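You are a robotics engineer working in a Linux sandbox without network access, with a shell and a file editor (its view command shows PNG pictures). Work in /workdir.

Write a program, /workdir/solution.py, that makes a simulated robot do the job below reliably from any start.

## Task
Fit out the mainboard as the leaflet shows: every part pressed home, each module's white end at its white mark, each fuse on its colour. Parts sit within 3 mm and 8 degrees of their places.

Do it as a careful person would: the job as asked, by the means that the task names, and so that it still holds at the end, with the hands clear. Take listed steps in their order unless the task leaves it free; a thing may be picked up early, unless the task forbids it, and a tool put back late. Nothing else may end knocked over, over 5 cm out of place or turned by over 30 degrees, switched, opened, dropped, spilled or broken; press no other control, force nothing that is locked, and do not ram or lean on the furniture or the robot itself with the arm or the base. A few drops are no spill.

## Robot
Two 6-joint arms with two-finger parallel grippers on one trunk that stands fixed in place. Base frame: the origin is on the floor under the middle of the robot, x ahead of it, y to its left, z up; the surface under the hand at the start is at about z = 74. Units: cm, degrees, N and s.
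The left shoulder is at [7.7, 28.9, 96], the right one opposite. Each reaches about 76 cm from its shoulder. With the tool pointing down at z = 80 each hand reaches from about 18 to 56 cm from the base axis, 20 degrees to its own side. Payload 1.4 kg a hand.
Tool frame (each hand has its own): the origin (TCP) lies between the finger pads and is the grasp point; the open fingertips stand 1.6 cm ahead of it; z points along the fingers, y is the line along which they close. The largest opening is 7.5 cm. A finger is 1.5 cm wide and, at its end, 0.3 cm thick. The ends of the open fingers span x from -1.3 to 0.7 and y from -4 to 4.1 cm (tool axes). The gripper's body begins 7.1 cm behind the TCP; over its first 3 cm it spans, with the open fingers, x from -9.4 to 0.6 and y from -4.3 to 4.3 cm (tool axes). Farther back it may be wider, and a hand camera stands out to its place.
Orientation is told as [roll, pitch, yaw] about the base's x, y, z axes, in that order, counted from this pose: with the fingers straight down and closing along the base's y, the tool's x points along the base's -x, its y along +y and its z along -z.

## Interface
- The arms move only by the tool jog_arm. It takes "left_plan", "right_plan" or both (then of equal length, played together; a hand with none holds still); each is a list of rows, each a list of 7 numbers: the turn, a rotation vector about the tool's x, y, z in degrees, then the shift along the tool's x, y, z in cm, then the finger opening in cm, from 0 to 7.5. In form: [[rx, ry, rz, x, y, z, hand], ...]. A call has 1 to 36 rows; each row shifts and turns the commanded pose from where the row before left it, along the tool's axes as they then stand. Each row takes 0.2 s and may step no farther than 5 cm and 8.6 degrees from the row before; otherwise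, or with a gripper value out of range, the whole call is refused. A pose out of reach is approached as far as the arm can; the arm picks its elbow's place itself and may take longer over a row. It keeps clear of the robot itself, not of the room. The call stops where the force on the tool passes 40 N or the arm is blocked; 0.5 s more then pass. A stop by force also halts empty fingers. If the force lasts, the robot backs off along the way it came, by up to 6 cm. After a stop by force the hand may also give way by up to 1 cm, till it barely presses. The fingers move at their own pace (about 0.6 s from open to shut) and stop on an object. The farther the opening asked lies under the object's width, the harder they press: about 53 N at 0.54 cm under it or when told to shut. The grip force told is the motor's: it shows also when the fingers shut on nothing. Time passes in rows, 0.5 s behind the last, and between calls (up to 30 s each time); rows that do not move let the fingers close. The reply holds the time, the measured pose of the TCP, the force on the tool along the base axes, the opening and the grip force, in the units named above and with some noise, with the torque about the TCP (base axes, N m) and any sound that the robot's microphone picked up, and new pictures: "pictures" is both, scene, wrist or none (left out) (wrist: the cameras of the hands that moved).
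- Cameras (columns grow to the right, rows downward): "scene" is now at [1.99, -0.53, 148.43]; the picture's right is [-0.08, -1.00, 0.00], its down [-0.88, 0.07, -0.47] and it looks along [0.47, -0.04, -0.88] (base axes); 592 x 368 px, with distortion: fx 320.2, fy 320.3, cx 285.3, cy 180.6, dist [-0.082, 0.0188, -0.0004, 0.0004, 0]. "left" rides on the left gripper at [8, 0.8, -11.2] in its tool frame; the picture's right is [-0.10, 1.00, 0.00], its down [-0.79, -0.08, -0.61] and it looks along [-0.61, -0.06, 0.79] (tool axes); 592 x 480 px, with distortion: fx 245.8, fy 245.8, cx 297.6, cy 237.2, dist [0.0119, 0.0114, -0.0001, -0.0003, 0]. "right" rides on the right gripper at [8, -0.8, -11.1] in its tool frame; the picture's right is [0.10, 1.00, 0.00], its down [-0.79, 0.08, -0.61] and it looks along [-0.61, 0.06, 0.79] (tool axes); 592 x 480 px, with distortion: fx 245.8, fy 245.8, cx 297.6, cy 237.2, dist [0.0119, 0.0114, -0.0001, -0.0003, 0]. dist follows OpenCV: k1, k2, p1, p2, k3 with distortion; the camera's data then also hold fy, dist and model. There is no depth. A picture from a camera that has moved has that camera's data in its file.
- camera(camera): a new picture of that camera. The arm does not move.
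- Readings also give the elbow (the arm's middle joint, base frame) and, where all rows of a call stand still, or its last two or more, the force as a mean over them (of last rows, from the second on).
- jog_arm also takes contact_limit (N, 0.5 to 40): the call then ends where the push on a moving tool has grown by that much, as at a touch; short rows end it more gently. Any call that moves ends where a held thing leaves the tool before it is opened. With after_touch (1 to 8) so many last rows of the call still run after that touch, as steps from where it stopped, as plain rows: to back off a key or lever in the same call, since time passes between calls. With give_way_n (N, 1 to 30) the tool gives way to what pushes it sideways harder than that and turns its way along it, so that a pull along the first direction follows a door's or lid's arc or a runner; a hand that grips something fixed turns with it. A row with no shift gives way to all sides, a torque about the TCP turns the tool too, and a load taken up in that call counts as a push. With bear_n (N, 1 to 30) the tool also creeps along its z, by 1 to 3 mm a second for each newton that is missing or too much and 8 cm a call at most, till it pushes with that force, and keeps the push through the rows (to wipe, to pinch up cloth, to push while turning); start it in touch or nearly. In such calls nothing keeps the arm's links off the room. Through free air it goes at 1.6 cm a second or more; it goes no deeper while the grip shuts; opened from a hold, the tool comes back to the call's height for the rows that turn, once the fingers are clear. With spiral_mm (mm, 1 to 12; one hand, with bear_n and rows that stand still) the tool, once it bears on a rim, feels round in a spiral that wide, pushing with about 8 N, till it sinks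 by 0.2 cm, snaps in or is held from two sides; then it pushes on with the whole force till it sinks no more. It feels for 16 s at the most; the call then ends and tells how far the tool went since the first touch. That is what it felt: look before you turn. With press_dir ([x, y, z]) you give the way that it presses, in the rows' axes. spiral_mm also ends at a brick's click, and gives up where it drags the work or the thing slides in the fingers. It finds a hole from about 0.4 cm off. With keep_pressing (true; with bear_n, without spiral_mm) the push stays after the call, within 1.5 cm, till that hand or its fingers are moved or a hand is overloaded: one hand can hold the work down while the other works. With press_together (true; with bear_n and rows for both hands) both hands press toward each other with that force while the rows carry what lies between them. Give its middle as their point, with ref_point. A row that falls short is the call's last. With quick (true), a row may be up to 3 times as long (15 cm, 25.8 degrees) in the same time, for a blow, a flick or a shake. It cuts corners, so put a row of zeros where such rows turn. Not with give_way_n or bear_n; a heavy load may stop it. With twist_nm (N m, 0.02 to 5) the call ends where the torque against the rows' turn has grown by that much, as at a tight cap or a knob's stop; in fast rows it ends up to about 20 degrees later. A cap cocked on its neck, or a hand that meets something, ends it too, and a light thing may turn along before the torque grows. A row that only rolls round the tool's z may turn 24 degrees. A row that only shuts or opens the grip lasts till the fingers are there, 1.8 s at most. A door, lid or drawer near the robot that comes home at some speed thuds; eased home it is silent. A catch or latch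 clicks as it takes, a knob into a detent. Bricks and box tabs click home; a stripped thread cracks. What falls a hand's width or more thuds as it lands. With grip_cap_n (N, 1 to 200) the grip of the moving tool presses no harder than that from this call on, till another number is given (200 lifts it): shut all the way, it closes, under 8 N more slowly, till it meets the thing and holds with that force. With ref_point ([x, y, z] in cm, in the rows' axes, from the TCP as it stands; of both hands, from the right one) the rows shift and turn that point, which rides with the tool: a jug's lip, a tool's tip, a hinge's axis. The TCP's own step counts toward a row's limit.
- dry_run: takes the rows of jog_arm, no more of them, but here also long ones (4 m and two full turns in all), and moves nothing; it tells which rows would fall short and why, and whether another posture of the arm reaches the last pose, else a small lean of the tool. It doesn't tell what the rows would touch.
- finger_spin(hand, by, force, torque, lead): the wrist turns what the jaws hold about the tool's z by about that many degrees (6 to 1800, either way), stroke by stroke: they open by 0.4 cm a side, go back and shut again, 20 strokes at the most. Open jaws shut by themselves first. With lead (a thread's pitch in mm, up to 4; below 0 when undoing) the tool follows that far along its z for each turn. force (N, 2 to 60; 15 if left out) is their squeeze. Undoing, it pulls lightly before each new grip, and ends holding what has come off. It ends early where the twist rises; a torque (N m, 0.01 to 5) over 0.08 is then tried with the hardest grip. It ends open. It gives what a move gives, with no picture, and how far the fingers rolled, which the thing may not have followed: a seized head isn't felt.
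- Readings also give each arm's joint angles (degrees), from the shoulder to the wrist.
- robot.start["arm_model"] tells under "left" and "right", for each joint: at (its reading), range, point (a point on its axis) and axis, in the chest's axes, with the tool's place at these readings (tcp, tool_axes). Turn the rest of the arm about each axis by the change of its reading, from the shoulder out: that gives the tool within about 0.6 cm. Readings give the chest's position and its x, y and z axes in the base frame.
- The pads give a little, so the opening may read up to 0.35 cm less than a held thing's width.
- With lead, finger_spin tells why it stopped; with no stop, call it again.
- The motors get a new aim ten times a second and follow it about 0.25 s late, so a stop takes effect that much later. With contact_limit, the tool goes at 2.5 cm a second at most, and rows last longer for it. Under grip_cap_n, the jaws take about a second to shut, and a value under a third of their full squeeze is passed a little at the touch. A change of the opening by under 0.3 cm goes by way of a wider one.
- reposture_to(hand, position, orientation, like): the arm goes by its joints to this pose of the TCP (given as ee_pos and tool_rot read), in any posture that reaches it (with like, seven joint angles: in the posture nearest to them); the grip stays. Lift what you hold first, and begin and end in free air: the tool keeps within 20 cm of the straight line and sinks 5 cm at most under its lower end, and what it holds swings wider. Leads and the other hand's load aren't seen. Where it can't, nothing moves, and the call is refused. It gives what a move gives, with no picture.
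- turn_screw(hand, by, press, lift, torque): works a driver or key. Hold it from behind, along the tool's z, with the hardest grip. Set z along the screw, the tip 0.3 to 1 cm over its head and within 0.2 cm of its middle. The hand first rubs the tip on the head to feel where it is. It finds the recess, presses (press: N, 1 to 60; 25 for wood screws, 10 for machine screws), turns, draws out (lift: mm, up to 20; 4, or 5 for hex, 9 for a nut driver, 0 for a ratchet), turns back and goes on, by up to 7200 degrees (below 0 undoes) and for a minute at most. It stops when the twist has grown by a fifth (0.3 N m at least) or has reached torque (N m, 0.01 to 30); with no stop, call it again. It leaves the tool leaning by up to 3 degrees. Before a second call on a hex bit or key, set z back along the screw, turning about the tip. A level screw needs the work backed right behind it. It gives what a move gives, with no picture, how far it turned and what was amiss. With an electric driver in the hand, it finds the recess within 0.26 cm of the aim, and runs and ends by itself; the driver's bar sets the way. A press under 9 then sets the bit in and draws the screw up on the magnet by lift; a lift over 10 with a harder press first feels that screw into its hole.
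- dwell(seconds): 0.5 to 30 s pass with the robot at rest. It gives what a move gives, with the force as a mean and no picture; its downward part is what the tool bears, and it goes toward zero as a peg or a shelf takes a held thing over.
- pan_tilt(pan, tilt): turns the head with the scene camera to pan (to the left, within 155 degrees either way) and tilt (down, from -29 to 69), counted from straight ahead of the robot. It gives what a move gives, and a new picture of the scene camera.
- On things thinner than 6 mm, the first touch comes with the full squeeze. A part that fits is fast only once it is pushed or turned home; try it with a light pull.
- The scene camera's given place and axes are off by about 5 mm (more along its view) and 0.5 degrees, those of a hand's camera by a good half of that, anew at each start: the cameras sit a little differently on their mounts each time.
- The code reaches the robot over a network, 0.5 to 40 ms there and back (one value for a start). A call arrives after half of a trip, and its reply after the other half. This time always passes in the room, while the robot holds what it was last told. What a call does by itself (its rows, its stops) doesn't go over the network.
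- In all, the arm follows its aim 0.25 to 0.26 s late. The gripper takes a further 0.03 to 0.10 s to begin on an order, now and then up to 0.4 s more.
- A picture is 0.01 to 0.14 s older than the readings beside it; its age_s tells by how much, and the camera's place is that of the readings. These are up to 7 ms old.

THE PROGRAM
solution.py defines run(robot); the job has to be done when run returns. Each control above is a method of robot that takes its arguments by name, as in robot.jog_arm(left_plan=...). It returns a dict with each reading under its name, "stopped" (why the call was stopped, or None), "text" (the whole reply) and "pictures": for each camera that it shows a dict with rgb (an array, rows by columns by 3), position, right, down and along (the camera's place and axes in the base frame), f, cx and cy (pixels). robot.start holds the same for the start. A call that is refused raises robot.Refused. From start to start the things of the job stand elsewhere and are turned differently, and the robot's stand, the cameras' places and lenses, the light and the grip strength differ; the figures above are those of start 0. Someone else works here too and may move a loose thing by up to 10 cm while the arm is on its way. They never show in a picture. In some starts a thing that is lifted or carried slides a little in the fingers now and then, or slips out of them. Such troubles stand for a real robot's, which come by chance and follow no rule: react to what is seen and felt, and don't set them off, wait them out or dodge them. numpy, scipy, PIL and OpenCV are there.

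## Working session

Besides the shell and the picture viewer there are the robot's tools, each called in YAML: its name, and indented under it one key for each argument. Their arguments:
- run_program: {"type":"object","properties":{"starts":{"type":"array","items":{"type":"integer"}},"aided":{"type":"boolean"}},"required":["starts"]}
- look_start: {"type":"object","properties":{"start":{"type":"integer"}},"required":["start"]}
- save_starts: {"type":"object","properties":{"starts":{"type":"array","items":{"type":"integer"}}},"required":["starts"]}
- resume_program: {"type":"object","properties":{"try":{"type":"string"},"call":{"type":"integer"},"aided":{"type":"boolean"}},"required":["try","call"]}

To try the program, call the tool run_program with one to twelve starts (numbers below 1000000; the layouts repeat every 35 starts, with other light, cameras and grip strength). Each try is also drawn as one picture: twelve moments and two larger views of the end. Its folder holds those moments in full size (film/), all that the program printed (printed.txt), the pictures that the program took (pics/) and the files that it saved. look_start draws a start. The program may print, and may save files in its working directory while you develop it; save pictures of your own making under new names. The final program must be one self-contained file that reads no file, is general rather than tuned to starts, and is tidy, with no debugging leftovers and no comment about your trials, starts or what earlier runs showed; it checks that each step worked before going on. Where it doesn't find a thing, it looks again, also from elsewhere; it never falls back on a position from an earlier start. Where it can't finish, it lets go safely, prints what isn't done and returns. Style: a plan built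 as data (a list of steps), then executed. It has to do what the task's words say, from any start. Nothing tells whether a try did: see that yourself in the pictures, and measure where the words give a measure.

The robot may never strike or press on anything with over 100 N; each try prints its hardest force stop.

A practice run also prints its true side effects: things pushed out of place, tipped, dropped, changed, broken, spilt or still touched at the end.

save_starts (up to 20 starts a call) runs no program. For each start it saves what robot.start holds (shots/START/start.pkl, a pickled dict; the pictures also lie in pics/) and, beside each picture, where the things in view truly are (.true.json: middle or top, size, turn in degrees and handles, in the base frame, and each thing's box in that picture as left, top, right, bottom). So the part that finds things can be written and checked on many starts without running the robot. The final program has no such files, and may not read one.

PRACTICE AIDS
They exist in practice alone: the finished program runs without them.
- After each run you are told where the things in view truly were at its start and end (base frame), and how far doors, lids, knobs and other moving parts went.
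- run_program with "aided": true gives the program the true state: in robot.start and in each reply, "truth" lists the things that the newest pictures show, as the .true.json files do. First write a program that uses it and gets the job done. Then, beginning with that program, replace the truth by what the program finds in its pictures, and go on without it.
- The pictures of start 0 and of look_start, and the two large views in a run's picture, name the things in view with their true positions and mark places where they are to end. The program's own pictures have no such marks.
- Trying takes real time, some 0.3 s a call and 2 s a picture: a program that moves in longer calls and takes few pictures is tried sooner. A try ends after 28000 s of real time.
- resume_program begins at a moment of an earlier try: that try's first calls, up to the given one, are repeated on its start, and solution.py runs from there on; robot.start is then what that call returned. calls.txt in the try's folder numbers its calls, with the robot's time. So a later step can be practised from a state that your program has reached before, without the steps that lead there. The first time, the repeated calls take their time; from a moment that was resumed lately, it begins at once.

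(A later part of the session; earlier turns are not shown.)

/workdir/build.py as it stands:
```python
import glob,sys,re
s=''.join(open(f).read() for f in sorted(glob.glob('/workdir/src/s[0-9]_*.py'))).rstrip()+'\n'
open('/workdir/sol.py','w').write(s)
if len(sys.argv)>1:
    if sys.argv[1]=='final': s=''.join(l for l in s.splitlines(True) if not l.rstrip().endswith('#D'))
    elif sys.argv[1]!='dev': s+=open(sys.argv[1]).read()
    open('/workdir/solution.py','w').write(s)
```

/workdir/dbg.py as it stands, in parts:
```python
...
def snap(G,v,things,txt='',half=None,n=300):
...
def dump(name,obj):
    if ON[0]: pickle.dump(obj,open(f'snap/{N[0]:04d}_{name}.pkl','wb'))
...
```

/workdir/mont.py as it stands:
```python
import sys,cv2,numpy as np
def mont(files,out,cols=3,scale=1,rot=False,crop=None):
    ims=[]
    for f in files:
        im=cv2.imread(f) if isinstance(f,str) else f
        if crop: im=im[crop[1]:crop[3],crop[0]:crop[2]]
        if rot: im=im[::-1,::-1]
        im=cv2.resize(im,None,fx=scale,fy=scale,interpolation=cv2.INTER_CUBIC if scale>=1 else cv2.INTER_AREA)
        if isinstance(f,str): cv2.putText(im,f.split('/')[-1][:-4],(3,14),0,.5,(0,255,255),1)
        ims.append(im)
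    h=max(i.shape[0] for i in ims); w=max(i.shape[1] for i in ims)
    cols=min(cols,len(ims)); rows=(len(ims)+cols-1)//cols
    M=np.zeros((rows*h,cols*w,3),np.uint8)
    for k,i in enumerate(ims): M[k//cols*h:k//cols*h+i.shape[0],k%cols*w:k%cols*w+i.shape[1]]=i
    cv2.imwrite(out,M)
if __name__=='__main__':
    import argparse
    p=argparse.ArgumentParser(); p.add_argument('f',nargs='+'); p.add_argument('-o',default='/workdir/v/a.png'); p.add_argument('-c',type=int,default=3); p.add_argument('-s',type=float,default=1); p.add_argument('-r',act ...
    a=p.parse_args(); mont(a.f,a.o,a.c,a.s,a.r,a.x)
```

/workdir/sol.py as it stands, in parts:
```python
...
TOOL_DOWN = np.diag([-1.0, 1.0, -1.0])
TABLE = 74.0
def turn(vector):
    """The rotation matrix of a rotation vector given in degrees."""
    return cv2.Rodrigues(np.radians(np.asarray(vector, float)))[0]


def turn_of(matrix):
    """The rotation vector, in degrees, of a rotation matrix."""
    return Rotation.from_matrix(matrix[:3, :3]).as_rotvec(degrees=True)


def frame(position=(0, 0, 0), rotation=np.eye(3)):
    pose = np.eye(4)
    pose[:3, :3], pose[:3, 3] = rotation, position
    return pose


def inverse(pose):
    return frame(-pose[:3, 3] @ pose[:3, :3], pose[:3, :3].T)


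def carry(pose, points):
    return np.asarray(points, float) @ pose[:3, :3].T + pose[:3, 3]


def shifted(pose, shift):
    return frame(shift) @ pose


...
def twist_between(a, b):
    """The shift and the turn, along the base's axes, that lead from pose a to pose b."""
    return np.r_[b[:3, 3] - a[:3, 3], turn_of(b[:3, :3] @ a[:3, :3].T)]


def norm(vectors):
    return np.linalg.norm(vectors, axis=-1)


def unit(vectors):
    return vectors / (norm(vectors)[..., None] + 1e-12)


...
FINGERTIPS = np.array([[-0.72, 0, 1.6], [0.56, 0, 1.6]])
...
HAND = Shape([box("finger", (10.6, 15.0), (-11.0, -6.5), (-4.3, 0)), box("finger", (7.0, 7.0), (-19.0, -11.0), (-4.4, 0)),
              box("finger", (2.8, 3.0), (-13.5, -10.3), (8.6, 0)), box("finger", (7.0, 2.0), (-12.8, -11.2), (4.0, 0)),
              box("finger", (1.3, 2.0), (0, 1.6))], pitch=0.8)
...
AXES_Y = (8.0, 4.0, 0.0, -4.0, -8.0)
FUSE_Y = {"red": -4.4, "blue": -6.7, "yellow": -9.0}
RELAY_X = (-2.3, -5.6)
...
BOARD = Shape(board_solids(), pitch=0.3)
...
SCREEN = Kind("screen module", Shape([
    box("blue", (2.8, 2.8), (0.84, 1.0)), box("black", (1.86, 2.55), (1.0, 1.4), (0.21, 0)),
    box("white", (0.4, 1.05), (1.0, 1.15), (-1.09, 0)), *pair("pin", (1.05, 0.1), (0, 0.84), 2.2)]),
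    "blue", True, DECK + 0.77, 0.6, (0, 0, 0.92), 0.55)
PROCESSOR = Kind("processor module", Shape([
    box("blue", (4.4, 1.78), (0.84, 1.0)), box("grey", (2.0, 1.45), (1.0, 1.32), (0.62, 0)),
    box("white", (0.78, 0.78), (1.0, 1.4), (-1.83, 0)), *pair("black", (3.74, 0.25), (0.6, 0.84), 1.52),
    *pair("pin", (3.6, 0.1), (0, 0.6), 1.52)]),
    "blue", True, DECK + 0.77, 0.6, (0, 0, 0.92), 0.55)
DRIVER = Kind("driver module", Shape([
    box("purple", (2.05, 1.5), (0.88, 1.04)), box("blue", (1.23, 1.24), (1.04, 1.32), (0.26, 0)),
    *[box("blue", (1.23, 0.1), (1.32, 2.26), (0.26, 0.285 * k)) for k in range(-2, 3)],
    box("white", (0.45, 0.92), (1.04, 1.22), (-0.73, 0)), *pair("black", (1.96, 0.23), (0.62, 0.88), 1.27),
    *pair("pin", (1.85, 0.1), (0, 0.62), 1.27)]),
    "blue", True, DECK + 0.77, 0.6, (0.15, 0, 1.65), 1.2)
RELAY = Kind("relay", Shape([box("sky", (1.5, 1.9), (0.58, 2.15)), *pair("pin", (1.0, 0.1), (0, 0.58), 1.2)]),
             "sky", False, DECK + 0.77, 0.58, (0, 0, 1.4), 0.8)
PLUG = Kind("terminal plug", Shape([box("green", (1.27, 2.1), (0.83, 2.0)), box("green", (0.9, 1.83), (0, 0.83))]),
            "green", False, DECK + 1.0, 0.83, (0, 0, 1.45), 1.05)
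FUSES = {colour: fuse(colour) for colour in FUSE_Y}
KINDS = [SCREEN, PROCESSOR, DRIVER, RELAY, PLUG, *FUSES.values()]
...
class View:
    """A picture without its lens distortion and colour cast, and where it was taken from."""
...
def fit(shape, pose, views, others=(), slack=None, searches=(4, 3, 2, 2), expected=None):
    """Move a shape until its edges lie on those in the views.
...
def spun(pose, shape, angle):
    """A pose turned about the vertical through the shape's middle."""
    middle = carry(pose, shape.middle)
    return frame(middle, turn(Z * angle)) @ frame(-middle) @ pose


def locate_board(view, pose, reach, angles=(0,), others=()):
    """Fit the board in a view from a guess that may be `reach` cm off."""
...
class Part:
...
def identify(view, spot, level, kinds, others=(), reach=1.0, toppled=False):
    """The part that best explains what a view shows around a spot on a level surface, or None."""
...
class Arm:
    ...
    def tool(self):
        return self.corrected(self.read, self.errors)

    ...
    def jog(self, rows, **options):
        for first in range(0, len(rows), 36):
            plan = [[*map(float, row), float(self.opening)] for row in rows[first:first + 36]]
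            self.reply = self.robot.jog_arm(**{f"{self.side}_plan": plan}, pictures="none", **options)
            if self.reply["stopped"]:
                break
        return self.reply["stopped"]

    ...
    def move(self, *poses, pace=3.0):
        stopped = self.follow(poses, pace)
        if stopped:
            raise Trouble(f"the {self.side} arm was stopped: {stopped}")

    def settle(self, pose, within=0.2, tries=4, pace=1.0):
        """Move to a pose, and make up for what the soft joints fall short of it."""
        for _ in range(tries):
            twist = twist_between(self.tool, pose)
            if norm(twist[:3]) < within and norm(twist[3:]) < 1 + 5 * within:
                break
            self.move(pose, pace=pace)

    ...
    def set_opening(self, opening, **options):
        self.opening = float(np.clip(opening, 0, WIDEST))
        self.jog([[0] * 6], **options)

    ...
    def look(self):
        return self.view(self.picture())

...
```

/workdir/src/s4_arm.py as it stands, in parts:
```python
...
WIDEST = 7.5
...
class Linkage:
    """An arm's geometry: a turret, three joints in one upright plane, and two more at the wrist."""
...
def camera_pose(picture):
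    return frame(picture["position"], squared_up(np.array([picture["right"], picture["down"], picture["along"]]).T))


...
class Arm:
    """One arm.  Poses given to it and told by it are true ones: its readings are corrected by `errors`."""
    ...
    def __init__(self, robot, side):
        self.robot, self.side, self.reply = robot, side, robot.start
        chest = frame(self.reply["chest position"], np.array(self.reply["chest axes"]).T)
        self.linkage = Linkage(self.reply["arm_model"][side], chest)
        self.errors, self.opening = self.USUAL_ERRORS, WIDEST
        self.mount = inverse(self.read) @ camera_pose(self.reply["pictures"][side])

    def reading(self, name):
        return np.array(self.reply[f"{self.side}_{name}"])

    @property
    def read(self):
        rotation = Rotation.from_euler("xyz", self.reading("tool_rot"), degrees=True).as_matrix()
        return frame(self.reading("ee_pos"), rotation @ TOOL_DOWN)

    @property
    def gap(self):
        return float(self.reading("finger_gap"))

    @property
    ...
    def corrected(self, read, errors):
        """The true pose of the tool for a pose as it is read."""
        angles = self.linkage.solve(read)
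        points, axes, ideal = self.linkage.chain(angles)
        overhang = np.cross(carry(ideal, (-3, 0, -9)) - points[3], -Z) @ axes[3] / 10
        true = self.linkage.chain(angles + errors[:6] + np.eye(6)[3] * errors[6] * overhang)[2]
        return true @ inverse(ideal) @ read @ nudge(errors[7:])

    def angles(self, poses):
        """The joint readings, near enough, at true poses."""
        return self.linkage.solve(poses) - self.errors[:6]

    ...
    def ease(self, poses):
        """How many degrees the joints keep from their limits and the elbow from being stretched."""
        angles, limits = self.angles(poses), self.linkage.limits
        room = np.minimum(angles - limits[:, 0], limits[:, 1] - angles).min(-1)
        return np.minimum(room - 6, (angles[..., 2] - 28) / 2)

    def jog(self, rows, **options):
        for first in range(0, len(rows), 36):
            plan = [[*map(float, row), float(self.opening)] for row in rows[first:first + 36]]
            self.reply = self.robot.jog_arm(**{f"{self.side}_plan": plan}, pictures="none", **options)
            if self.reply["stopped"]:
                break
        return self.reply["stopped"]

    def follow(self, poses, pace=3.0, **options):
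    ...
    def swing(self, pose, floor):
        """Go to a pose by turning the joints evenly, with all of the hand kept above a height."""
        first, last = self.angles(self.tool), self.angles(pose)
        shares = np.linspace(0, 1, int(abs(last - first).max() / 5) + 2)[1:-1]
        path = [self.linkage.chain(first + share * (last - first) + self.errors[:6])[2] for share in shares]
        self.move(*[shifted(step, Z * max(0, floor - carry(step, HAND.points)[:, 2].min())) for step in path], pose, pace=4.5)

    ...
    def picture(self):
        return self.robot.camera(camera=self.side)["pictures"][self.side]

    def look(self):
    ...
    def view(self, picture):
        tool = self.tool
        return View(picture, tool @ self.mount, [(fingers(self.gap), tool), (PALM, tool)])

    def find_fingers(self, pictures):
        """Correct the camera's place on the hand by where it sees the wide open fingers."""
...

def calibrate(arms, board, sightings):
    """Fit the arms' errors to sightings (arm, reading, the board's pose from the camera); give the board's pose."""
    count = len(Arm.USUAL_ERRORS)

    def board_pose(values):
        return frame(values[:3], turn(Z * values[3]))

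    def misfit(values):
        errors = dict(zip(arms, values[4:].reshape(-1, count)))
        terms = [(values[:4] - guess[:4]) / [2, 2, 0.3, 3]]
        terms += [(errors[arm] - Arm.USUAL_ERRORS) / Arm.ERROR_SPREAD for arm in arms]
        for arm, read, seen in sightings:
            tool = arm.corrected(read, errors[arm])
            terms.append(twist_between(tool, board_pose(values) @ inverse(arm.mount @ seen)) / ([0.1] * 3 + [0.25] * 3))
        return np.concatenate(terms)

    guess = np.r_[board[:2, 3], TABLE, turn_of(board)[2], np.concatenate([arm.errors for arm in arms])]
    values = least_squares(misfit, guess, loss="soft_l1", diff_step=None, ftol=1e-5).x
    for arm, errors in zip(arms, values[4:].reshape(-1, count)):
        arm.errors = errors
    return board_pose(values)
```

```bash
cd /workdir && python3 - <<'EOF'
p='/workdir/src/s4_arm.py'; s=open(p).read()
s=s.replace('''        self.robot, self.side, self.reply = robot, side, robot.start
        chest = frame(self.reply["chest position"], np.array(self.reply["chest axes"]).T)
        self.linkage = Linkage(self.reply["arm_model"][side], chest)
        self.errors, self.opening = self.USUAL_ERRORS, WIDEST
        self.mount = inverse(self.read) @ camera_pose(self.reply["pictures"][side])

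    def reading(self, name):
        return np.array(self.reply[f"{self.side}_{name}"])

    @property
    def read(self):
        rotation = Rotation.from_euler("xyz", self.reading("tool_rot"), degrees=True).as_matrix()
        return frame(self.reading("ee_pos"), rotation @ TOOL_DOWN)

    @property
    def gap(self):
        return float(self.reading("finger_gap"))
''','''        self.robot, self.side, start = robot, side, robot.start
        self.linkage = Linkage(start["arm_model"][side], frame(start["chest position"], np.array(start["chest axes"]).T))
        self.errors, self.opening = self.USUAL_ERRORS, WIDEST
        self.note(start)
        self.mount = self.given_mount = inverse(self.read) @ camera_pose(start["pictures"][side])

    def note(self, reply):
        rotation = Rotation.from_euler("xyz", reply[f"{self.side}_tool_rot"], degrees=True).as_matrix()
        self.read = frame(reply[f"{self.side}_ee_pos"], rotation @ TOOL_DOWN)
        self.gap, self.squeeze = reply[f"{self.side}_finger_gap"], reply[f"{self.side}_finger_force"]
''')
s=s.replace('''            self.reply = self.robot.jog_arm(**{f"{self.side}_plan": plan}, pictures="none", **options)
            if self.reply["stopped"]:
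                break
        return self.reply["stopped"]
''','''            reply = self.robot.jog_arm(**{f"{self.side}_plan": plan}, pictures="none", **options)
            self.note(reply)
            if reply["stopped"]:
                return reply["stopped"]
''')
s=s.replace('''        return self.robot.camera(camera=self.side)["pictures"][self.side]
''','''        picture = self.robot.camera(camera=self.side)["pictures"][self.side]
        self.read = camera_pose(picture) @ inverse(self.given_mount)
        return picture
''')
s=s.replace('''def calibrate(arms, board, sightings):
    """Fit the arms' errors to sightings (arm, reading, the board's pose from the camera); give the board's pose."""''','''def calibrate(arms, rough, sightings):
    """Fit the arms' errors, and the board's pose from a rough one, to a list of sightings of the board.

    A sighting holds the arm, its reading and the board's pose in its camera's frame.
    """''')
s=s.replace("[2, 2, 0.3, 3]]","[1, 1, 0.2, 0.6]]").replace("np.r_[board[:2, 3], TABLE, turn_of(board)[2],","np.r_[rough[:3, 3], turn_of(rough)[2],")
s=s.replace('''            tool = arm.corrected(read, errors[arm])
            terms.append(twist_between(tool, board_pose(values) @ inverse(arm.mount @ seen)) / ([0.1] * 3 + [0.25] * 3))
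''','''            board = arm.corrected(read, errors[arm]) @ arm.mount @ seen
            terms.append(twist_between(board, board_pose(values)) / ([0.12] * 3 + [0.25] * 3))
''').replace(" diff_step=None,","")
open(p,'w').write(s)
EOF
cat > e1.py <<'EOF'

import pickle
KN={k.name:k for k in KINDS}; KN['blue relay']=RELAY
def held_at(yaw, tilt, roll=0):
    return turn(Z*yaw) @ turn(Y*tilt) @ turn(X*roll) @ TOOL_DOWN
def park(arm):
    arm.swing(frame([24, 38*(1 if arm.side=='left' else -1), 100], TOOL_DOWN), TABLE+10)
def board_views(arm, board, count=7):
    poses=[]
    for yaw,tilt,roll,d,u,w in itertools.product(range(-75,76,25),(20,5,-10,-25),(-20,0,20),(24,32,42),(-.5,0,.5),(-.4,-.1)):
        R=held_at(yaw,tilt,roll); cam=frame((0,0,0),R)@arm.mount
        if u and w>-.3: continue
        ray=cam[:3,:3]@unit(np.array([u,w,1]))
        p=frame(board[:3,3]-ray*d-cam[:3,3],R)
        if ray[2]<-.6 and carry(p,HAND.points)[:,2].min()>TABLE+9 and p[0,3]>22 and p[1,3]*(1 if arm.side=='left' else -1)>-12: poses.append(p)
    poses=np.array(poses); poses=poses[arm.ease(poses)>6]; q=arm.angles(poses)*[2,2,2,1,1,.4]
    chosen=[norm(q-q.mean(0)).argmin()]
    while len(chosen)<count: chosen.append(norm(q[:,None]-q[chosen]).min(1).argmax())
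    P('views',len(poses),arm.angles(poses[chosen]))
    return poses[chosen]
def setup(robot):
    arms=[Arm(robot,'left'),Arm(robot,'right')]
    for a in arms:
        a.find_fingers([robot.start['pictures'][a.side]]); park(a)
    r=robot.pan_tilt(pan=0,tilt=58); c=r['pictures']['scene']; T=r['truth']
    f=locate_board(View(c,camera_pose(c)),frame([50,0,TABLE]),14); rough=board=frame([*f.pose[:2,3],TABLE],turn(Z*turn_of(f.pose)[2])); P('board',board[:3,3],f.share)
    S=[]
    for a in arms:
        pics=[]
        for p in board_views(a,board):
            a.swing(p,TABLE+9); pics.append(a.picture()); v=a.view(pics[-1])
            f=locate_board(v,board,4); P(a.side,'share',f.share,f.count,twist_between(board,f.pose))
            if f.share>.6 and f.count>150:
                S.append((a,a.read,inverse(v.pose)@f.pose)); board=calibrate(arms,rough,S)
        f=a.find_fingers(pics); P('fingers',f.pose[:3,3],f.share); board=calibrate(arms,rough,S); P(a.errors,board[:3,3],turn_of(board))
        park(a)
    for a,read,seen in S: P(twist_between(a.corrected(read,a.errors)@a.mount@seen,board))
    pickle.dump(([(a.errors,a.mount,a.given_mount,a.linkage) for a in arms],board,T),open('state.pkl','wb')) if 0 else pickle.dump(([(a.errors,a.mount,a.given_mount) for a in arms],board,T),open('state.pkl','wb'))
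    return arms,board,T
EOF
cat e1.py > e2.py; echo "
def run(robot):
    robot=Rec(robot); setup(robot)" >> e2.py; python3 build.py e2.py
```

```text
(no output)
```

run_program:
  starts: [0]
  aided: true

```text
start 0: the program ran to its end; ended at 103 s after 33 calls; force stops 0; side effects: none; picture: runs/010_start0/film.png
truly, at the start (base frame, cm): processor module middle [52.2, 13.4, 74.7], turned -124.0 degrees; screen module middle [61.5, -5.0, 74.7], turned -133.0 degrees; driver module middle [30.0, 5.6, 75.1], turned -116.0 degrees; driver module middle [32.9, -0.3, 75.1], turned 141.0 degrees; driver module middle [54.1, 5.0, 75.1], turned 29.0 degrees; driver module middle [40.1, 15.0, 75.1], turned 148.0 degrees; driver module middle [59.5, 5.5, 75.1], turned -15.0 degrees; blue relay middle [48.8, -29.7, 75.1], turned 111.0 degrees; blue relay middle [42.5, -31.6, 75.1], turned -102.0 degrees; red fuse middle [24.9, 2.3, 74.2], turned 3.0 degrees; blue fuse middle [35.6, -13.5, 74.2], turned -106.0 degrees; yellow fuse middle [27.3, -1.5, 74.2], turned -25.0 degrees; terminal plug middle [30.4, 9.5, 75.0], turned -19.0 degrees; terminal plug middle [27.1, -28.2, 75.0], turned -34.0 degrees; terminal plug middle [34.9, -18.4, 75.0], turned 13.0 degrees; terminal plug middle [60.0, -16.2, 75.0], turned 12.0 degrees
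truly, at the end (base frame, cm): processor module middle [52.2, 13.4, 74.7], turned -124.0 degrees; screen module middle [61.5, -5.0, 74.7], turned -133.0 degrees; driver module middle [30.0, 5.6, 75.1], turned -116.0 degrees; driver module middle [32.9, -0.3, 75.1], turned 141.0 degrees; driver module middle [54.1, 5.0, 75.1], turned 29.0 degrees; driver module middle [40.1, 15.0, 75.1], turned 148.0 degrees; driver module middle [59.5, 5.5, 75.1], turned -15.0 degrees; blue relay middle [48.8, -29.7, 75.1], turned 111.0 degrees; blue relay middle [42.5, -31.6, 75.1], turned -102.0 degrees; red fuse middle [24.9, 2.3, 74.2], turned 3.0 degrees; blue fuse middle [35.6, -13.5, 74.2], turned -106.0 degrees; yellow fuse middle [27.3, -1.5, 74.2], turned -25.0 degrees; terminal plug middle [30.4, 9.5, 75.0], turned -19.0 degrees; terminal plug middle [27.1, -28.2, 75.0], turned -34.0 degrees; terminal plug middle [34.9, -18.4, 75.0], turned 13.0 degrees; terminal plug middle [60.0, -16.2, 75.0], turned 12.0 degrees
```

```bash
cd /workdir && d=$(ls -d runs/* | tail -1); cat $d/out.txt; tail -3 $d/calls.txt
```

```text
[3] board [48.24 -8.3  74.  ] 0.89
[3] views 115 [[ 38.53  34.88  74.49  48.38  89.63  61.84]
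 [ 48.91  -4.64 125.63  40.34 102.36  95.1 ]
 [ 38.77  59.39  44.18  68.54  59.3  -38.53]
 [ 13.3    6.41 122.46  40.79  63.84  69.27]
 [ 75.06  33.12  78.92  57.99 110.01   0.07]
 [  5.02  40.7   73.15  73.08  62.81  31.9 ]
 [ 51.52   7.5  102.89  46.46  80.31 -21.48]]
[5] left share 0.89 824 [-1.24 -1.46 -0.21 -2.54  4.26  0.97]
[7] left share 0.91 899 [-0.17 -0.21 -0.23  0.04  0.36 -0.2 ]
[9] left share 0.89 744 [-0.07 -0.08  0.1   0.16 -0.07 -0.17]
[11] left share 0.93 894 [ 0.03  0.15 -0.42  0.24 -0.05  0.04]
[13] left share 0.91 874 [-0.12 -0.43  0.33 -0.28  0.58 -0.27]
[15] left share 0.94 916 [-0.4   0.16 -0.23  0.15 -0.06  0.05]
[17] left share 0.92 852 [-0.12  0.15 -0.18  0.05  0.46 -0.17]
[17] fingers [-0.    0.01  0.03] 0.81
[17] [ 0.87 -0.33  0.6  -1.78  4.29 -1.72  0.67  0.07 -0.07  0.01  0.16  0.13  0.06] [48.85 -8.97 73.85] [ 0.    0.   -0.12]
[18] views 221 [[ 31.5   24.22  96.32  50.91  95.2   31.12]
 [ -4.8  -25.15 148.41  43.19  65.27  76.75]
 [ -2.37  45.63  43.45  75.03  70.45 -49.61]
 [-20.47  12.93 114.44  59.8   62.87  31.36]
 [ 34.39  53.55  55.88  57.94 119.22 101.62]
 [ 63.05  -3.8  125.38  44.44 107.51 -12.33]
 [ 20.44 -12.83 121.64  56.07  69.86 -51.85]]
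[20] right share 0.93 794 [ 0.    0.96  1.22  1.67 -3.52  0.09]
[22] right share 0.93 961 [-0.15 -1.12  1.23  0.09  0.18 -0.08]
[24] right share 0.88 881 [ 0.29 -0.31 -0.3  -0.53 -0.52  0.24]
[26] right share 0.90 831 [-0.05 -0.3  -0.23  0.15  0.16  0.05]
[28] right share 0.84 662 [ 0.2   0.08  0.23  0.35 -0.33 -0.15]
[30] right share 0.91 941 [0.03 0.15 0.25 0.6  0.04 0.33]
[32] right share 0.92 812 [-0.09 -0.11 -0.18  0.58  0.28  0.05]
[32] fingers [-0.    0.01  0.01] 0.85
[32] [-2.51  0.26  0.79  2.88 -0.63 -0.18  0.77  0.14  0.05  0.06  0.02 -0.07 -0.04] [ 47.19 -10.85  73.8 ] [ 0.    0.   -2.19]
[33] [-0.04 -0.02 -0.04  0.17 -0.29 -0.08]
[33] [-0.04  0.08  0.06  0.18 -0.48  0.12]
[33] [-0.07 -0.11 -0.13  0.12 -0.09  0.09]
[33] [-0.12 -0.02  0.16  0.1  -0.09  0.01]
[33] [ 0.08  0.21 -0.27  0.4  -0.64  0.26]
[33] [ 0.15 -0.17  0.17 -0.16  0.06  0.03]
[33] [ 0.02 -0.1   0.04  0.13 -0.34  0.18]
[33] [ 0.02 -0.08  0.   -0.2  -0.15 -0.1 ]
[33] [ 0.11  0.1  -0.02 -0.36 -0.59 -0.01]
[33] [-0.03  0.06  0.06  0.05  0.06 -0.29]
[33] [ 0.02  0.11  0.11 -0.27 -0.06 -0.06]
[33] [-0.11  0.02 -0.15 -0.25  0.03  0.17]
[33] [-0.02 -0.1  -0.22 -0.49 -0.04 -0.21]
[33] [ 0.05  0.07  0.11 -0.49 -0.19 -0.03]
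31 93.4 s jog_arm
32 93.4 s camera
33 102.8 s jog_arm
```

```bash
cd /workdir && cat > e3.py <<'EOF'

SOCK={'screen':(SCREEN,-4.2,4.3),'proc':(PROCESSOR,-4,8.5),**{f'd{i}':(DRIVER,1.2,y) for i,y in enumerate(AXES_Y)},**{f'r{i}':(RELAY,x,-.5) for i,x in enumerate(RELAY_X)},
      **{c:(FUSES[c],-4,y) for c,y in FUSE_Y.items()},**{f'p{i}':(PLUG,5.55,y) for i,y in enumerate(AXES_Y)}}
WID={SCREEN:2.8,PROCESSOR:1.78,DRIVER:1.24,RELAY:1.9,PLUG:2.1,**{f:1.9 for f in FUSES.values()}}
def load(robot,d):
    arms=[Arm(robot,'left'),Arm(robot,'right')] ; A,board,T=pickle.load(open(f'/workdir/runs/{d}/state.pkl','rb'))
    for a,x in zip(arms,A): a.errors,a.mount,a.given_mount=x
    return arms,board,T
class Fake:
    def __init__(s,robot):
        s.__dict__['r']=robot; st=pickle.load(open('/workdir/shots/0/start.pkl','rb')); s.start={**st,**{k:v for k,v in robot.start.items() if k!='pictures'}}
    def __getattr__(s,n): return getattr(s.r,n)
def travel(arm,pose,floor=TABLE+7):
    def up(p): return shifted(p,Z*max(0,floor-carry(p,HAND.points)[:,2].min()))
    arm.move(up(arm.tool)); arm.swing(up(pose),floor); arm.move(pose)
def grasp_pose(part,tilt,flip=0,floor=None):
    k=part.kind; R=part.pose[:3,:3]@held_at(flip,tilt)
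    g=frame(carry(part.pose,k.grip),R)@frame((0,0,-1.0))
    return shifted(g,Z*(carry(part.pose,(0,0,floor or k.lowest))[2]-carry(g,FINGERTIPS)[:,2].min()))
def pick(arm,kind,t,tilt,flip=0,floor=None):
    part=Part(kind,frame([*t['centre'][:2],TABLE],turn(Z*(t['yaw']+90))))
    g=grasp_pose(part,tilt,flip,floor); P('pick',kind.name,'ease',arm.ease(g)); arm.opening=WID[kind]+2.4
    travel(arm,shifted(g,Z*5)); v=arm.look(); t0=__import__('time').time()
    p=identify(v,part.middle,TABLE,[kind],reach=2); P('ident',p.quality,twist_between(part.pose,p.pose),__import__('time').time()-t0); snap(G,v,[p.thing],'hover'); dump('hover',(v.rgb.astype('f2'),v.pose))
    if not kind.keyed and abs(twist_between(part.pose,p.pose)[5])>90: p.pose=spun(p.pose,kind.shape,180)
    part=p
    for h in (2.0,0):
        g=grasp_pose(part,tilt,flip,floor); arm.settle(shifted(g,Z*h),.15); v2=arm.look()
        f=fit(kind.shape,part.pose,[v2],slack=[.5,.5,.4,.5,.5,5]); P('h',h,'off',twist_between(shifted(g,Z*h),arm.tool),'refit',twist_between(part.pose,f.pose),f.share,f.count,np.sqrt(np.diag(f.spread))); part.pose=f.pose; snap(G,v2,[part.thing],f'h{h}')
    before=inverse(arm.tool)@part.pose
    arm.set_opening(WID[kind]-.7); P('gap',arm.gap,arm.squeeze)
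    arm.move(shifted(arm.tool,Z*3)); v=arm.look()
    f=fit(kind.shape,arm.tool@before,[v],slack=[.3,.3,.3,3,3,3],searches=(6,4,3,2,2)); held=inverse(arm.tool)@f.pose; snap(G,v,[(kind.shape,f.pose)],'held')
    P('held',twist_between(before,held),f.share,f.count,np.sqrt(np.diag(f.spread)),'pos',held[:3,3],'gap',arm.gap)
    return held
def seat_pose(board,name):
    k,x,y=SOCK[name]; return board@frame((x,y,k.rim-k.depth))
def sight(arm,board,kind,held,name,others,tag):
    v=arm.look(); pp=arm.tool@held
    fb=fit(BOARD,board,[v],[(kind.shape,pp)]+[(k.shape,board@p) for k,p in others],[.6,.6,.6,1,1,1],(8,5,3,2,2)); board=fb.pose
    f=fit(kind.shape,pp,[v],[(BOARD,board)]+[(k.shape,board@p) for k,p in others],[.1,.1,.1,1.5,1.5,1.5],(3,2,2)); h2=inverse(arm.tool)@f.pose
    e=inverse(seat_pose(board,name))@f.pose
    P(tag,'board',fb.share,fb.count,'part',f.share,f.count,'slip',twist_between(pp,f.pose),'err',e[:3,3],turn_of(e),'tool',arm.tool[:3,3]); snap(G,v,[(kind.shape,f.pose),(BOARD,board)],tag)
    return board,h2,e
def insert(arm,board,name,held,others,**opt):
    kind=SOCK[name][0]
    def at(h): return shifted(seat_pose(board,name),Z*(kind.depth+h))@inverse(held)
    P('insert',name,'ease',arm.ease(at(0)))
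    travel(arm,at(2.5)); board,held,e=sight(arm,board,kind,held,name,others,'high')
    for i in range(4):
        arm.settle(at(.3),.08,tries=3); board,held,e=sight(arm,board,kind,held,name,others,'low')
        if norm(e[:2,3])<.1: break
    down=(-Z)@arm.tool[:3,:3]
    arm.jog([[0]*6]*5,bear_n=opt.get('n',8),press_dir=down.tolist()); board,held,e=sight(arm,board,kind,held,name,others,'bear')
    arm.jog([[0]*6]*2,bear_n=opt.get('m',20),spiral_mm=3,press_dir=down.tolist()); board,held,e=sight(arm,board,kind,held,name,others,'spiral')
    before=arm.tool@held
    arm.set_opening(WID[kind]+.7); held=inverse(arm.tool)@before; board,held,e=sight(arm,board,kind,held,name,others,'open')
    before=arm.tool@held
    arm.move(shifted(arm.tool,Z*3),pace=1); held=inverse(arm.tool)@before; board,held,e=sight(arm,board,kind,held,name,others,'away')
    others.append((kind,inverse(board)@arm.tool@held))
    return board
def near(T,x,y): return min(T,key=lambda t:norm(np.array(t['centre'][:2])-[x,y]))
EOF
cat e1.py e3.py > e2.py; cat >> e2.py <<'EOF'
def run(robot):
    robot=Rec(Fake(robot)); (L,R),board,T=load(robot,'010_start0'); others=[]
    held=pick(R,PLUG,near(T,34.9,-18.4),-20,180); board=insert(R,board,'p4',held,others)
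    held=pick(R,RELAY,near(T,48.8,-29.7),-10,180); board=insert(R,board,'r0',held,others)
    held=pick(R,DRIVER,near(T,30,5.6),-10); board=insert(R,board,'d3',held,others)
EOF
python3 build.py e2.py
```

```text
(no output)
```

resume_program:
  try: "runs/010_start0"
  call: 33
  aided: true

```text
start 0: the program ran to its end; ended at 261 s after 108 calls; force stops 0; side effects: none; picture: runs/011_start0/film.png
truly, at the start (base frame, cm): processor module middle [52.2, 13.4, 74.7], turned -124.0 degrees; screen module middle [61.5, -5.0, 74.7], turned -133.0 degrees; driver module middle [30.0, 5.6, 75.1], turned -116.0 degrees; driver module middle [32.9, -0.3, 75.1], turned 141.0 degrees; driver module middle [54.1, 5.0, 75.1], turned 29.0 degrees; driver module middle [40.1, 15.0, 75.1], turned 148.0 degrees; driver module middle [59.5, 5.5, 75.1], turned -15.0 degrees; blue relay middle [48.8, -29.7, 75.1], turned 111.0 degrees; blue relay middle [42.5, -31.6, 75.1], turned -102.0 degrees; red fuse middle [24.9, 2.3, 74.2], turned 3.0 degrees; blue fuse middle [35.6, -13.5, 74.2], turned -106.0 degrees; yellow fuse middle [27.3, -1.5, 74.2], turned -25.0 degrees; terminal plug middle [30.4, 9.5, 75.0], turned -19.0 degrees; terminal plug middle [27.1, -28.2, 75.0], turned -34.0 degrees; terminal plug middle [34.9, -18.4, 75.0], turned 13.0 degrees; terminal plug middle [60.0, -16.2, 75.0], turned 12.0 degrees
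truly, at the end (base frame, cm): processor module middle [52.2, 13.4, 74.7], turned -124.0 degrees; screen module middle [61.5, -5.0, 74.7], turned -133.0 degrees; driver module middle [49.0, -13.6, 77.2], turned -90.0 degrees; driver module middle [32.9, -0.3, 75.1], turned 141.0 degrees; driver module middle [54.1, 5.0, 75.1], turned 29.0 degrees; driver module middle [40.1, 15.0, 75.1], turned 148.0 degrees; driver module middle [59.5, 5.5, 75.1], turned -15.0 degrees; blue relay middle [46.0, -12.7, 76.2], turned -131.0 degrees; blue relay middle [42.5, -31.6, 75.1], turned -102.0 degrees; red fuse middle [24.9, 2.3, 74.2], turned 3.0 degrees; blue fuse middle [35.6, -13.5, 74.2], turned -106.0 degrees; yellow fuse middle [27.3, -1.5, 74.2], turned -25.0 degrees; terminal plug middle [30.4, 9.5, 75.0], turned -19.0 degrees; terminal plug middle [27.1, -28.2, 75.0], turned -34.0 degrees; terminal plug middle [48.4, -23.0, 74.6], turned 40.0 degrees; terminal plug middle [29.8, -19.3, 75.0], turned 151.0 degrees
```

```bash
cd /workdir && d=$(ls -d runs/* | tail -1); cat $d/out.txt; python3 mont.py $d/snap/*.png -c 6 -s 0.8
```

```text
[0] pick terminal plug ease 8.79
[4] ident 0.82 [-1.22 -0.8  -0.12 -0.85 -0.22 -2.  ] 0.05
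[6] h 2.00 off [ 0.01  0.09  0.1   0.16 -0.32  0.08] refit [-0.02 -0.21 -0.11 -0.03 -0.18  0.64] 0.97 70 [0.12 0.01 0.11 0.4  0.48 0.86]
[8] h 0 off [-0.07  0.06  0.02  0.05 -0.18 -0.24] refit [-0.02 -0.19 -0.05 -0.07  0.06 -0.61] 0.92 66 [0.11 0.01 0.09 0.39 0.49 0.85]
[9] gap 1.97 51.70
[11] held [-0.09  0.01 -0.08 -0.26 -0.03 -0.29] 1.00 40 [0.12 0.02 0.09 1.34 1.85 1.76] pos [ 0.32 -0.01  2.77] gap 1.97
[11] insert p4 ease -53.82
[16] high board 0.84 538 part 0.49 19 slip [ 0.02 -0.04  0.05 -0.33 -0.53  0.53] err [-0.02 -2.47  5.5 ] [-14.83 -10.1  -42.37] tool [ 52.52 -21.15  83.59]
[20] low board 0.84 537 part 0.59 24 slip [ 0.06 -0.02  0.08 -0.34 -0.09  0.24] err [ 0.14 -2.31  5.69] [-14.64 -10.42 -42.18] tool [ 52.66 -21.04  83.67]
[24] low board 0.84 534 part 0.59 23 slip [ 0.05 -0.03  0.07 -0.46 -0.29 -0.12] err [ 0.31 -2.08  5.86] [-14.73 -11.17 -42.11] tool [ 52.77 -20.75  83.83]
[28] low board 0.84 544 part 0.73 30 slip [ 0.03 -0.01  0.05  0.01 -0.23  0.4 ] err [ 0.05 -1.8   5.71] [-14.85 -11.06 -41.22] tool [ 52.51 -20.49  83.59]
[32] low board 0.84 546 part 0.76 32 slip [ 0.03 -0.02  0.06 -0.27 -0.12  0.2 ] err [ 0.32 -1.49  5.76] [-14.49 -11.56 -40.62] tool [ 52.72 -20.16  83.55]
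[33]    call {'bear_n': 8, 'press_dir': [0.10842557877026698, -0.1589032254975472, 0.9813224030841278]} None [] F [0.8, -0.5, -0.3]
[34] bear board 0.82 552 part 0.86 37 slip [ 0.01 -0.01  0.01 -0.01 -0.43 -0.09] err [-1.52 -2.06  4.13] [-17.05  -8.62 -40.12] tool [ 51.05 -20.61  81.9 ]
[35]    call {'bear_n': 20, 'spiral_mm': 3, 'press_dir': [0.10842557877026698, -0.1589032254975472, 0.9813224030841278]} None [] F [-3.0, -0.5, 10.7]
[36] spiral board 0.82 339 part 0.93 41 slip [-0.03  0.   -0.04 -0.05  0.23 -0.45] err [-2.59 -2.45  0.21] [-20.41  -9.62 -40.35] tool [ 50.02 -20.88  77.61]
[38] open board 0.83 338 part 0.19 12 slip [-0.01  0.04  0.02 -0.03 -0.08 -0.09] err [-2.65 -2.51  0.26] [-20.35  -9.52 -40.5 ] tool [ 49.94 -20.8   77.55]
[40] away board 0.81 349 part 0.09 6 slip [-0.08  0.01  0.06  0.2  -0.12 -0.07] err [-2.75 -2.4   0.06] [-19.82  -9.47 -40.57] tool [ 49.74 -20.86  77.82]
[40] pick relay ease 29.73
[44] ident 0.82 [ -1.69  -1.4   -0.38  -0.62  -0.2  177.58] 0.08
[48] h 2.00 off [-0.08 -0.02 -0.06 -0.02  0.08 -0.  ] refit [ 0.05  0.09 -0.22  0.01 -0.09  0.28] 1.00 70 [0.06 0.01 0.08 0.43 0.49 0.7 ]
[50] h 0 off [ 0.06  0.    0.14 -0.05 -0.23 -0.2 ] refit [ 0.04  0.1  -0.03 -0.1  -0.09  0.26] 0.97 68 [0.06 0.01 0.06 0.43 0.5  0.69]
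[51] gap 1.82 52.90
[53] held [-0.04 -0.08 -0.13 -0.47 -2.5   0.76] 0.98 47 [0.05 0.02 0.06 0.96 2.67 1.25] pos [0.25 0.03 2.5 ] gap 1.82
[53] insert r0 ease -39.72
[57] high board 0.86 763 part 0.70 35 slip [ 0.06 -0.01  0.07  0.75 -0.49  0.05] err [ 2.38 -6.17  5.19] [ -0.87  -2.64 -39.76] tool [ 46.77 -17.59  82.98]
[61] low board 0.85 778 part 0.75 40 slip [ 0.01 -0.04  0.06 -0.58  0.51  0.05] err [ 2.19 -5.64  5.24] [ -1.84  -2.53 -38.6 ] tool [ 46.58 -16.98  82.97]
[65] low board 0.86 782 part 0.76 45 slip [ 0.04 -0.01  0.06  0.41 -0.3   0.25] err [ 2.01 -5.02  5.28] [ -1.58  -2.87 -37.32] tool [ 46.36 -16.36  82.94]
[69] low board 0.87 782 part 0.88 42 slip [ 0.02 -0.    0.02  0.29  0.14 -0.1 ] err [ 1.72 -4.51  5.04] [ -1.72  -2.67 -36.54] tool [ 46.09 -15.8   82.68]
[73] low board 0.86 763 part 0.86 44 slip [ 0.03 -0.02  0.06 -0.13 -0.11 -0.16] err [ 1.56 -3.96  4.92] [ -1.97  -3.02 -35.8 ] tool [ 45.9  -15.2   82.51]
[74]    call {'bear_n': 8, 'press_dir': [0.06549347086293802, -0.013591590703367948, 0.9977604291293967]} None [] F [-1.8, -0.2, 0.2]
[75] bear board 0.87 747 part 0.77 43 slip [ 0.02 -0.    0.02  0.12  0.09 -0.33] err [ 1.66 -3.9   3.28] [ -1.89  -2.93 -36.12] tool [ 45.99 -15.16  80.85]
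[76]    call {'bear_n': 20, 'spiral_mm': 3, 'press_dir': [0.06549347086293802, -0.013591590703367948, 0.9977604291293967]} None [] F [-0.7, 2.0, 11.2]
[77] spiral board 0.84 628 part 0.92 45 slip [ 0.01 -0.02  0.04 -0.37 -0.24  0.19] err [ 1.88 -3.81  0.25] [ -2.45  -3.88 -36.97] tool [ 46.21 -15.26  77.58]
[79] open board 0.84 633 part 0.33 22 slip [-0.03  0.05  0.02 -0.71  0.67 -0.79] err [ 1.76 -3.84  0.3 ] [ -3.27  -3.32 -37.7 ] tool [ 46.02 -15.55  77.59]
[81] away board 0.85 644 part 0.21 11 slip [-0.12 -0.02  0.   -0.38  0.19 -1.2 ] err [ 1.59 -3.93  0.02] [ -3.6   -3.2  -38.89] tool [ 46.03 -15.89  77.88]
[81] pick driver module ease 29.35
[86] ident 0.77 [-0.47 -0.33  0.14  0.27  0.04 -2.19] 0.09
[88] h 2.00 off [-0.04 -0.09 -0.09 -0.54 -0.2  -0.14] refit [-0.16  0.03  0.15  0.05  0.08 -0.35] 0.92 144 [0.06 0.01 0.08 0.37 0.48 0.47]
[90] h 0 off [ 0.08 -0.04 -0.07 -0.38 -0.01  0.12] refit [-0.02 -0.02 -0.01  0.18  0.02  0.41] 0.90 145 [0.05 0.01 0.07 0.34 0.47 0.4 ]
[91] gap 1.21 32.10
[93] held [-0.03  0.    0.02  0.31  0.94 -0.24] 0.85 107 [0.07 0.01 0.08 0.67 1.2  0.57] pos [ 0.54 -0.01  2.78] gap 1.21
[93] insert d3 ease 26.50
[97] high board 0.79 665 part 0.76 93 slip [ 0.   -0.    0.03 -0.09 -0.93 -0.07] err [-0.01 -0.11  3.26] [-0.03 -1.13 -0.02] tool [ 48.12 -15.1   81.34]
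[100] low board 0.76 623 part 0.69 66 slip [ 0.07 -0.01  0.06 -0.55 -0.81 -0.59] err [ 0.06 -0.02  0.97] [-0.44 -0.83 -0.3 ] tool [ 48.15 -14.96  79.  ]
[101]    call {'bear_n': 8, 'press_dir': [0.17678172395726827, -0.004977532340045383, 0.9842374948387713]} None [] F [-3.6, -1.1, 7.0]
[102] bear board 0.76 609 part 0.70 74 slip [-0.   -0.01 -0.02 -0.3  -0.36 -0.2 ] err [ 0.15 -0.    0.93] [-0.68 -1.35 -0.47] tool [ 48.25 -14.96  78.82]
[103]    call {'bear_n': 20, 'spiral_mm': 3, 'press_dir': [0.17678172395726827, -0.004977532340045383, 0.9842374948387713]} None [] F [-5.8, -4.4, 10.5]
[104] spiral board 0.72 535 part 0.77 85 slip [-0.04 -0.   -0.02 -0.12  0.25  0.04] err [ 0.34 -0.    0.85] [-0.73 -5.4  -1.46] tool [ 48.1  -14.76  78.68]
[106] open board 0.74 551 part 0.49 72 slip [ 0.01 -0.11  0.02 -1.12 -0.26  1.61] err [0.22 0.   0.65] [-1.67 -5.55  0.28] tool [ 48.23 -14.83  79.  ]
[108] away board 0.72 579 part 0.48 52 slip [ 0.01  0.03 -0.03  4.09 -0.07 -0.7 ] err [ 0.22 -0.07  0.52] [ 2.48 -5.35 -0.71] tool [ 46.43 -14.93  78.3 ]
```

```bash
cd /workdir && d=$(ls -d runs/* | tail -1); cut -c1-330 $d/log.txt | sed -n '33,41p;94,108p'; python3 mont.py $(ls $d/snap/*.png | tail -10) -c 5 -s 1
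```

```text
33 r 5 [0. 0. 0. 0. 0. 0.] g1.40 {'bear_n': 8, 'press_dir': [0.10842557877026698, -0.1589032254975472, 0.9813224030841278]} -> [52.13, -18.14, 82.29] [9.9, -5.5, 136.3] F [0.8, -0.5, -0.3] g 1.97 52.3 None t 138.9 1.0s []
34 camera {'camera': 'right'} t None 1.2s
35 r 2 [0. 0. 0. 0. 0. 0.] g1.40 {'bear_n': 20, 'spiral_mm': 3, 'press_dir': [0.10842557877026698, -0.1589032254975472, 0.9813224030841278]} -> [51.18, -18.41, 77.99] [11.8, -3.4, 135.6] F [-3.0, -0.5, 10.7] g 1.97 51.7 None t 159.4 13.8s []
36 camera {'camera': 'right'} t None 0.9s
37 r 1 [0. 0. 0. 0. 0. 0.] g2.80 {} -> [51.11, -18.33, 77.9] [11.5, -3.7, 135.1] F [-1.0, -0.4, 9.9] g 2.78 0.2 None t 160.6 0.6s []
38 camera {'camera': 'right'} t None 0.7s
39 r 4 [ 0.    0.    0.   -0.22  0.63 -2.93] g2.80 {} -> [50.92, -18.42, 78.2] [11.7, -4.6, 135.8] F [-1.0, -1.1, 0.5] g 2.81 0.1 None t 162.1 0.6s []
40 camera {'camera': 'right'} t None 0.6s
41 r 2 [ 0.    0.    0.   -0.45  1.08 -4.92] g4.30 {} -> [50.2, -18.48, 82.21] [12.6, -6.1, 135.7] F [9.6, 2.8, -1.0] g 4.27 0.0 None t 163.3 0.5s []
94 r 2 [ 0.    0.   -0.   -0.61  0.15 -3.17] g0.54 {} -> [29.01, 7.42, 83.38] [3.6, -10.9, -27.0] F [4.2, 3.9, -1.2] g 1.21 31.8 None t 232.8 0.8s []
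95 r 13 [ -3.24  -3.13 -25.78 -23.44 -14.4    4.25] g0.54 {} -> [49.16, -12.85, 83.67] [1.5, -15.7, -1.2] F [5.3, 2.5, 0.2] g 1.21 32.1 None t 235.9 2.2s []
96 r 1 [ 0.14  0.35 -0.4   0.35 -0.1   1.58] g0.54 {} -> [49.34, -12.79, 82.02] [1.3, -15.4, -0.8] F [1.1, 1.0, 1.8] g 1.21 32.2 None t 236.7 0.5s []
97 camera {'camera': 'right'} t None 0.7s
98 r 3 [-0.01  1.15 -0.03  0.54  0.08  2.34] g0.54 {} -> [49.37, -12.7, 79.72] [1.3, -14.2, -0.5] F [-4.2, -2.2, 1.1] g 1.21 32.1 None t 238.1 1.1s []
99 r 1 [ 0.1  -0.07  0.18 -0.02  0.02  0.08] g0.54 {} -> [49.39, -12.67, 79.64] [1.3, -14.2, -0.5] F [-2.8, 0.0, 1.0] g 1.21 32.1 None t 238.8 0.8s []
100 camera {'camera': 'right'} t None 0.7s
101 r 5 [0. 0. 0. 0. 0. 0.] g0.54 {'bear_n': 8, 'press_dir': [0.17678172395726827, -0.004977532340045383, 0.9842374948387713]} -> [49.47, -12.66, 79.48] [1.4, -14.3, -0.5] F [-3.6, -1.1, 7.0] g 1.21 32.3 None t 240.6 1.2s []
102 camera {'camera': 'right'} t None 0.6s
103 r 2 [0. 0. 0. 0. 0. 0.] g0.54 {'bear_n': 20, 'spiral_mm': 3, 'press_dir': [0.17678172395726827, -0.004977532340045383, 0.9842374948387713]} -> [49.37, -12.46, 79.42] [1.8, -18.3, -1.7] F [-5.8, -4.4, 10.5] g 1.21 32.2 None t 257.9 12.5s []
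104 camera {'camera': 'right'} t None 0.8s
105 r 1 [0. 0. 0. 0. 0. 0.] g1.94 {} -> [49.49, -12.52, 79.78] [1.7, -18.5, -1.5] F [1.0, 0.5, 0.7] g 1.91 0.0 None t 259.5 0.8s []
106 camera {'camera': 'right'} t None 0.6s
107 r 4 [ 0.   -0.   -0.   -0.92  0.07 -2.87] g1.94 {} -> [47.75, -12.63, 79.07] [2.0, -18.5, -1.6] F [0.4, -2.5, -1.7] g 1.91 0.1 None t 261.1 0.8s []
108 camera {'camera': 'right'} t None 0.6s
```

View /workdir/v/a.png

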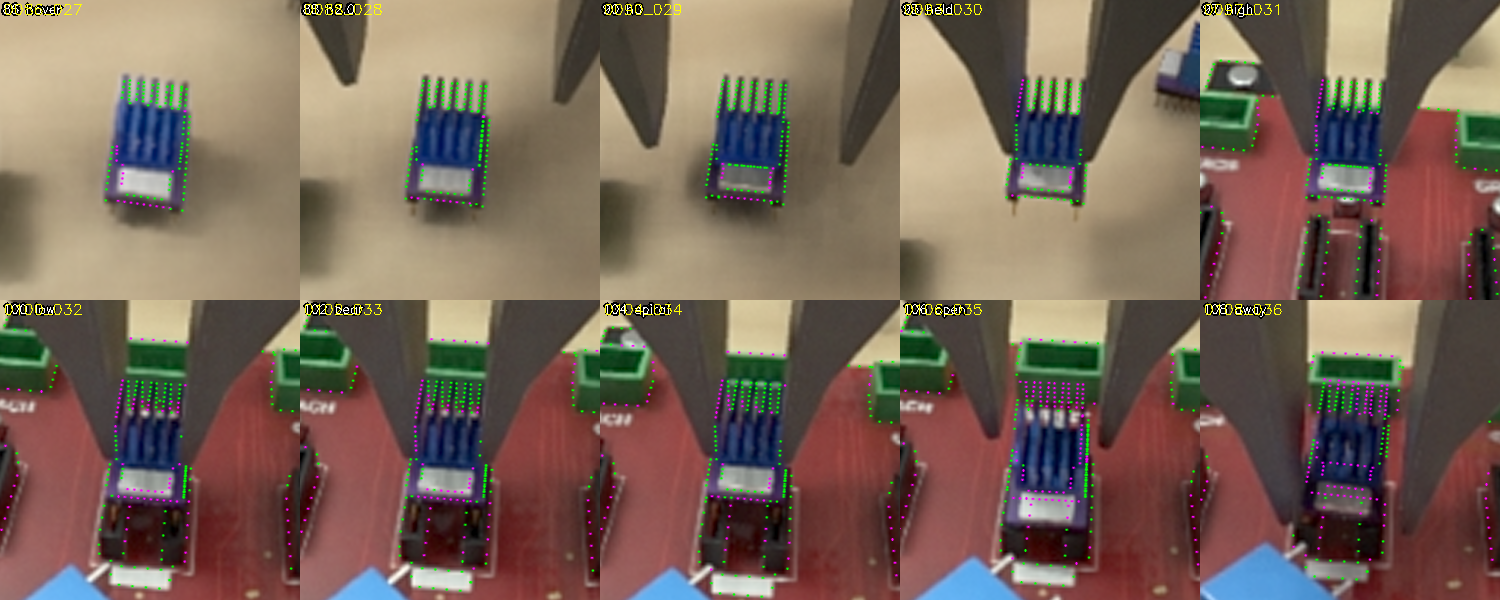

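```bash
cd /workdir && d=runs/011_start0; ls $d/pics | tail -12; ls $d/film; python3 mont.py -r $(ls $d/pics/*.png | tail -5 | sed -n '1p;3p;4p') -c 3 -s 2.6 -x 200 130 390 330
```

```text
156_right.json
156_right.png
160_right.json
160_right.png
162_right.json
162_right.png
165_right.json
165_right.png
167_right.json
167_right.png
169_right.json
169_right.png
00_0s.png
01_20s.png
02_33s.png
03_52s.png
04_68s.png
05_89s.png
06_110s.png
07_132s.png
08_159s.png
09_186s.png
10_225s.png
11_261s.png
```

View /workdir/v/a.png

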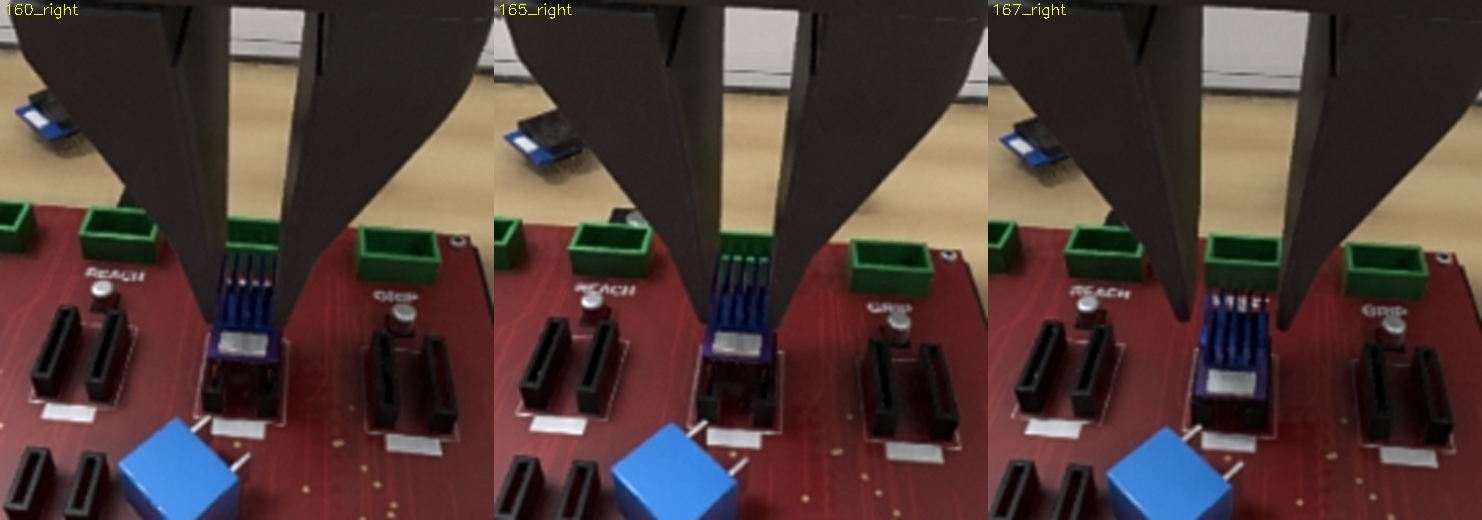

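```bash
cd /workdir && cat e1.py e3.py > e2.py; cat >> e2.py <<'EOF'
def step(arm,d,**k):
    arm.jog([[0,0,0,*(np.array(d)@arm.tool[:3,:3])]]+[[0]*6]*2,**k)
def run(robot):
    robot=Rec(Fake(robot)); (L,R),board,T=load(robot,'010_start0'); others=[]
    R.opening=.54; R.note(robot.start); R.picture()
    for i in range(10):
        step(R,[0,0,-.3])
        if i%3==0: R.picture()
    for i in range(5): step(R,[0,0,.8])
    R.picture()
EOF
python3 build.py e2.py
```

```text
(no output)
```

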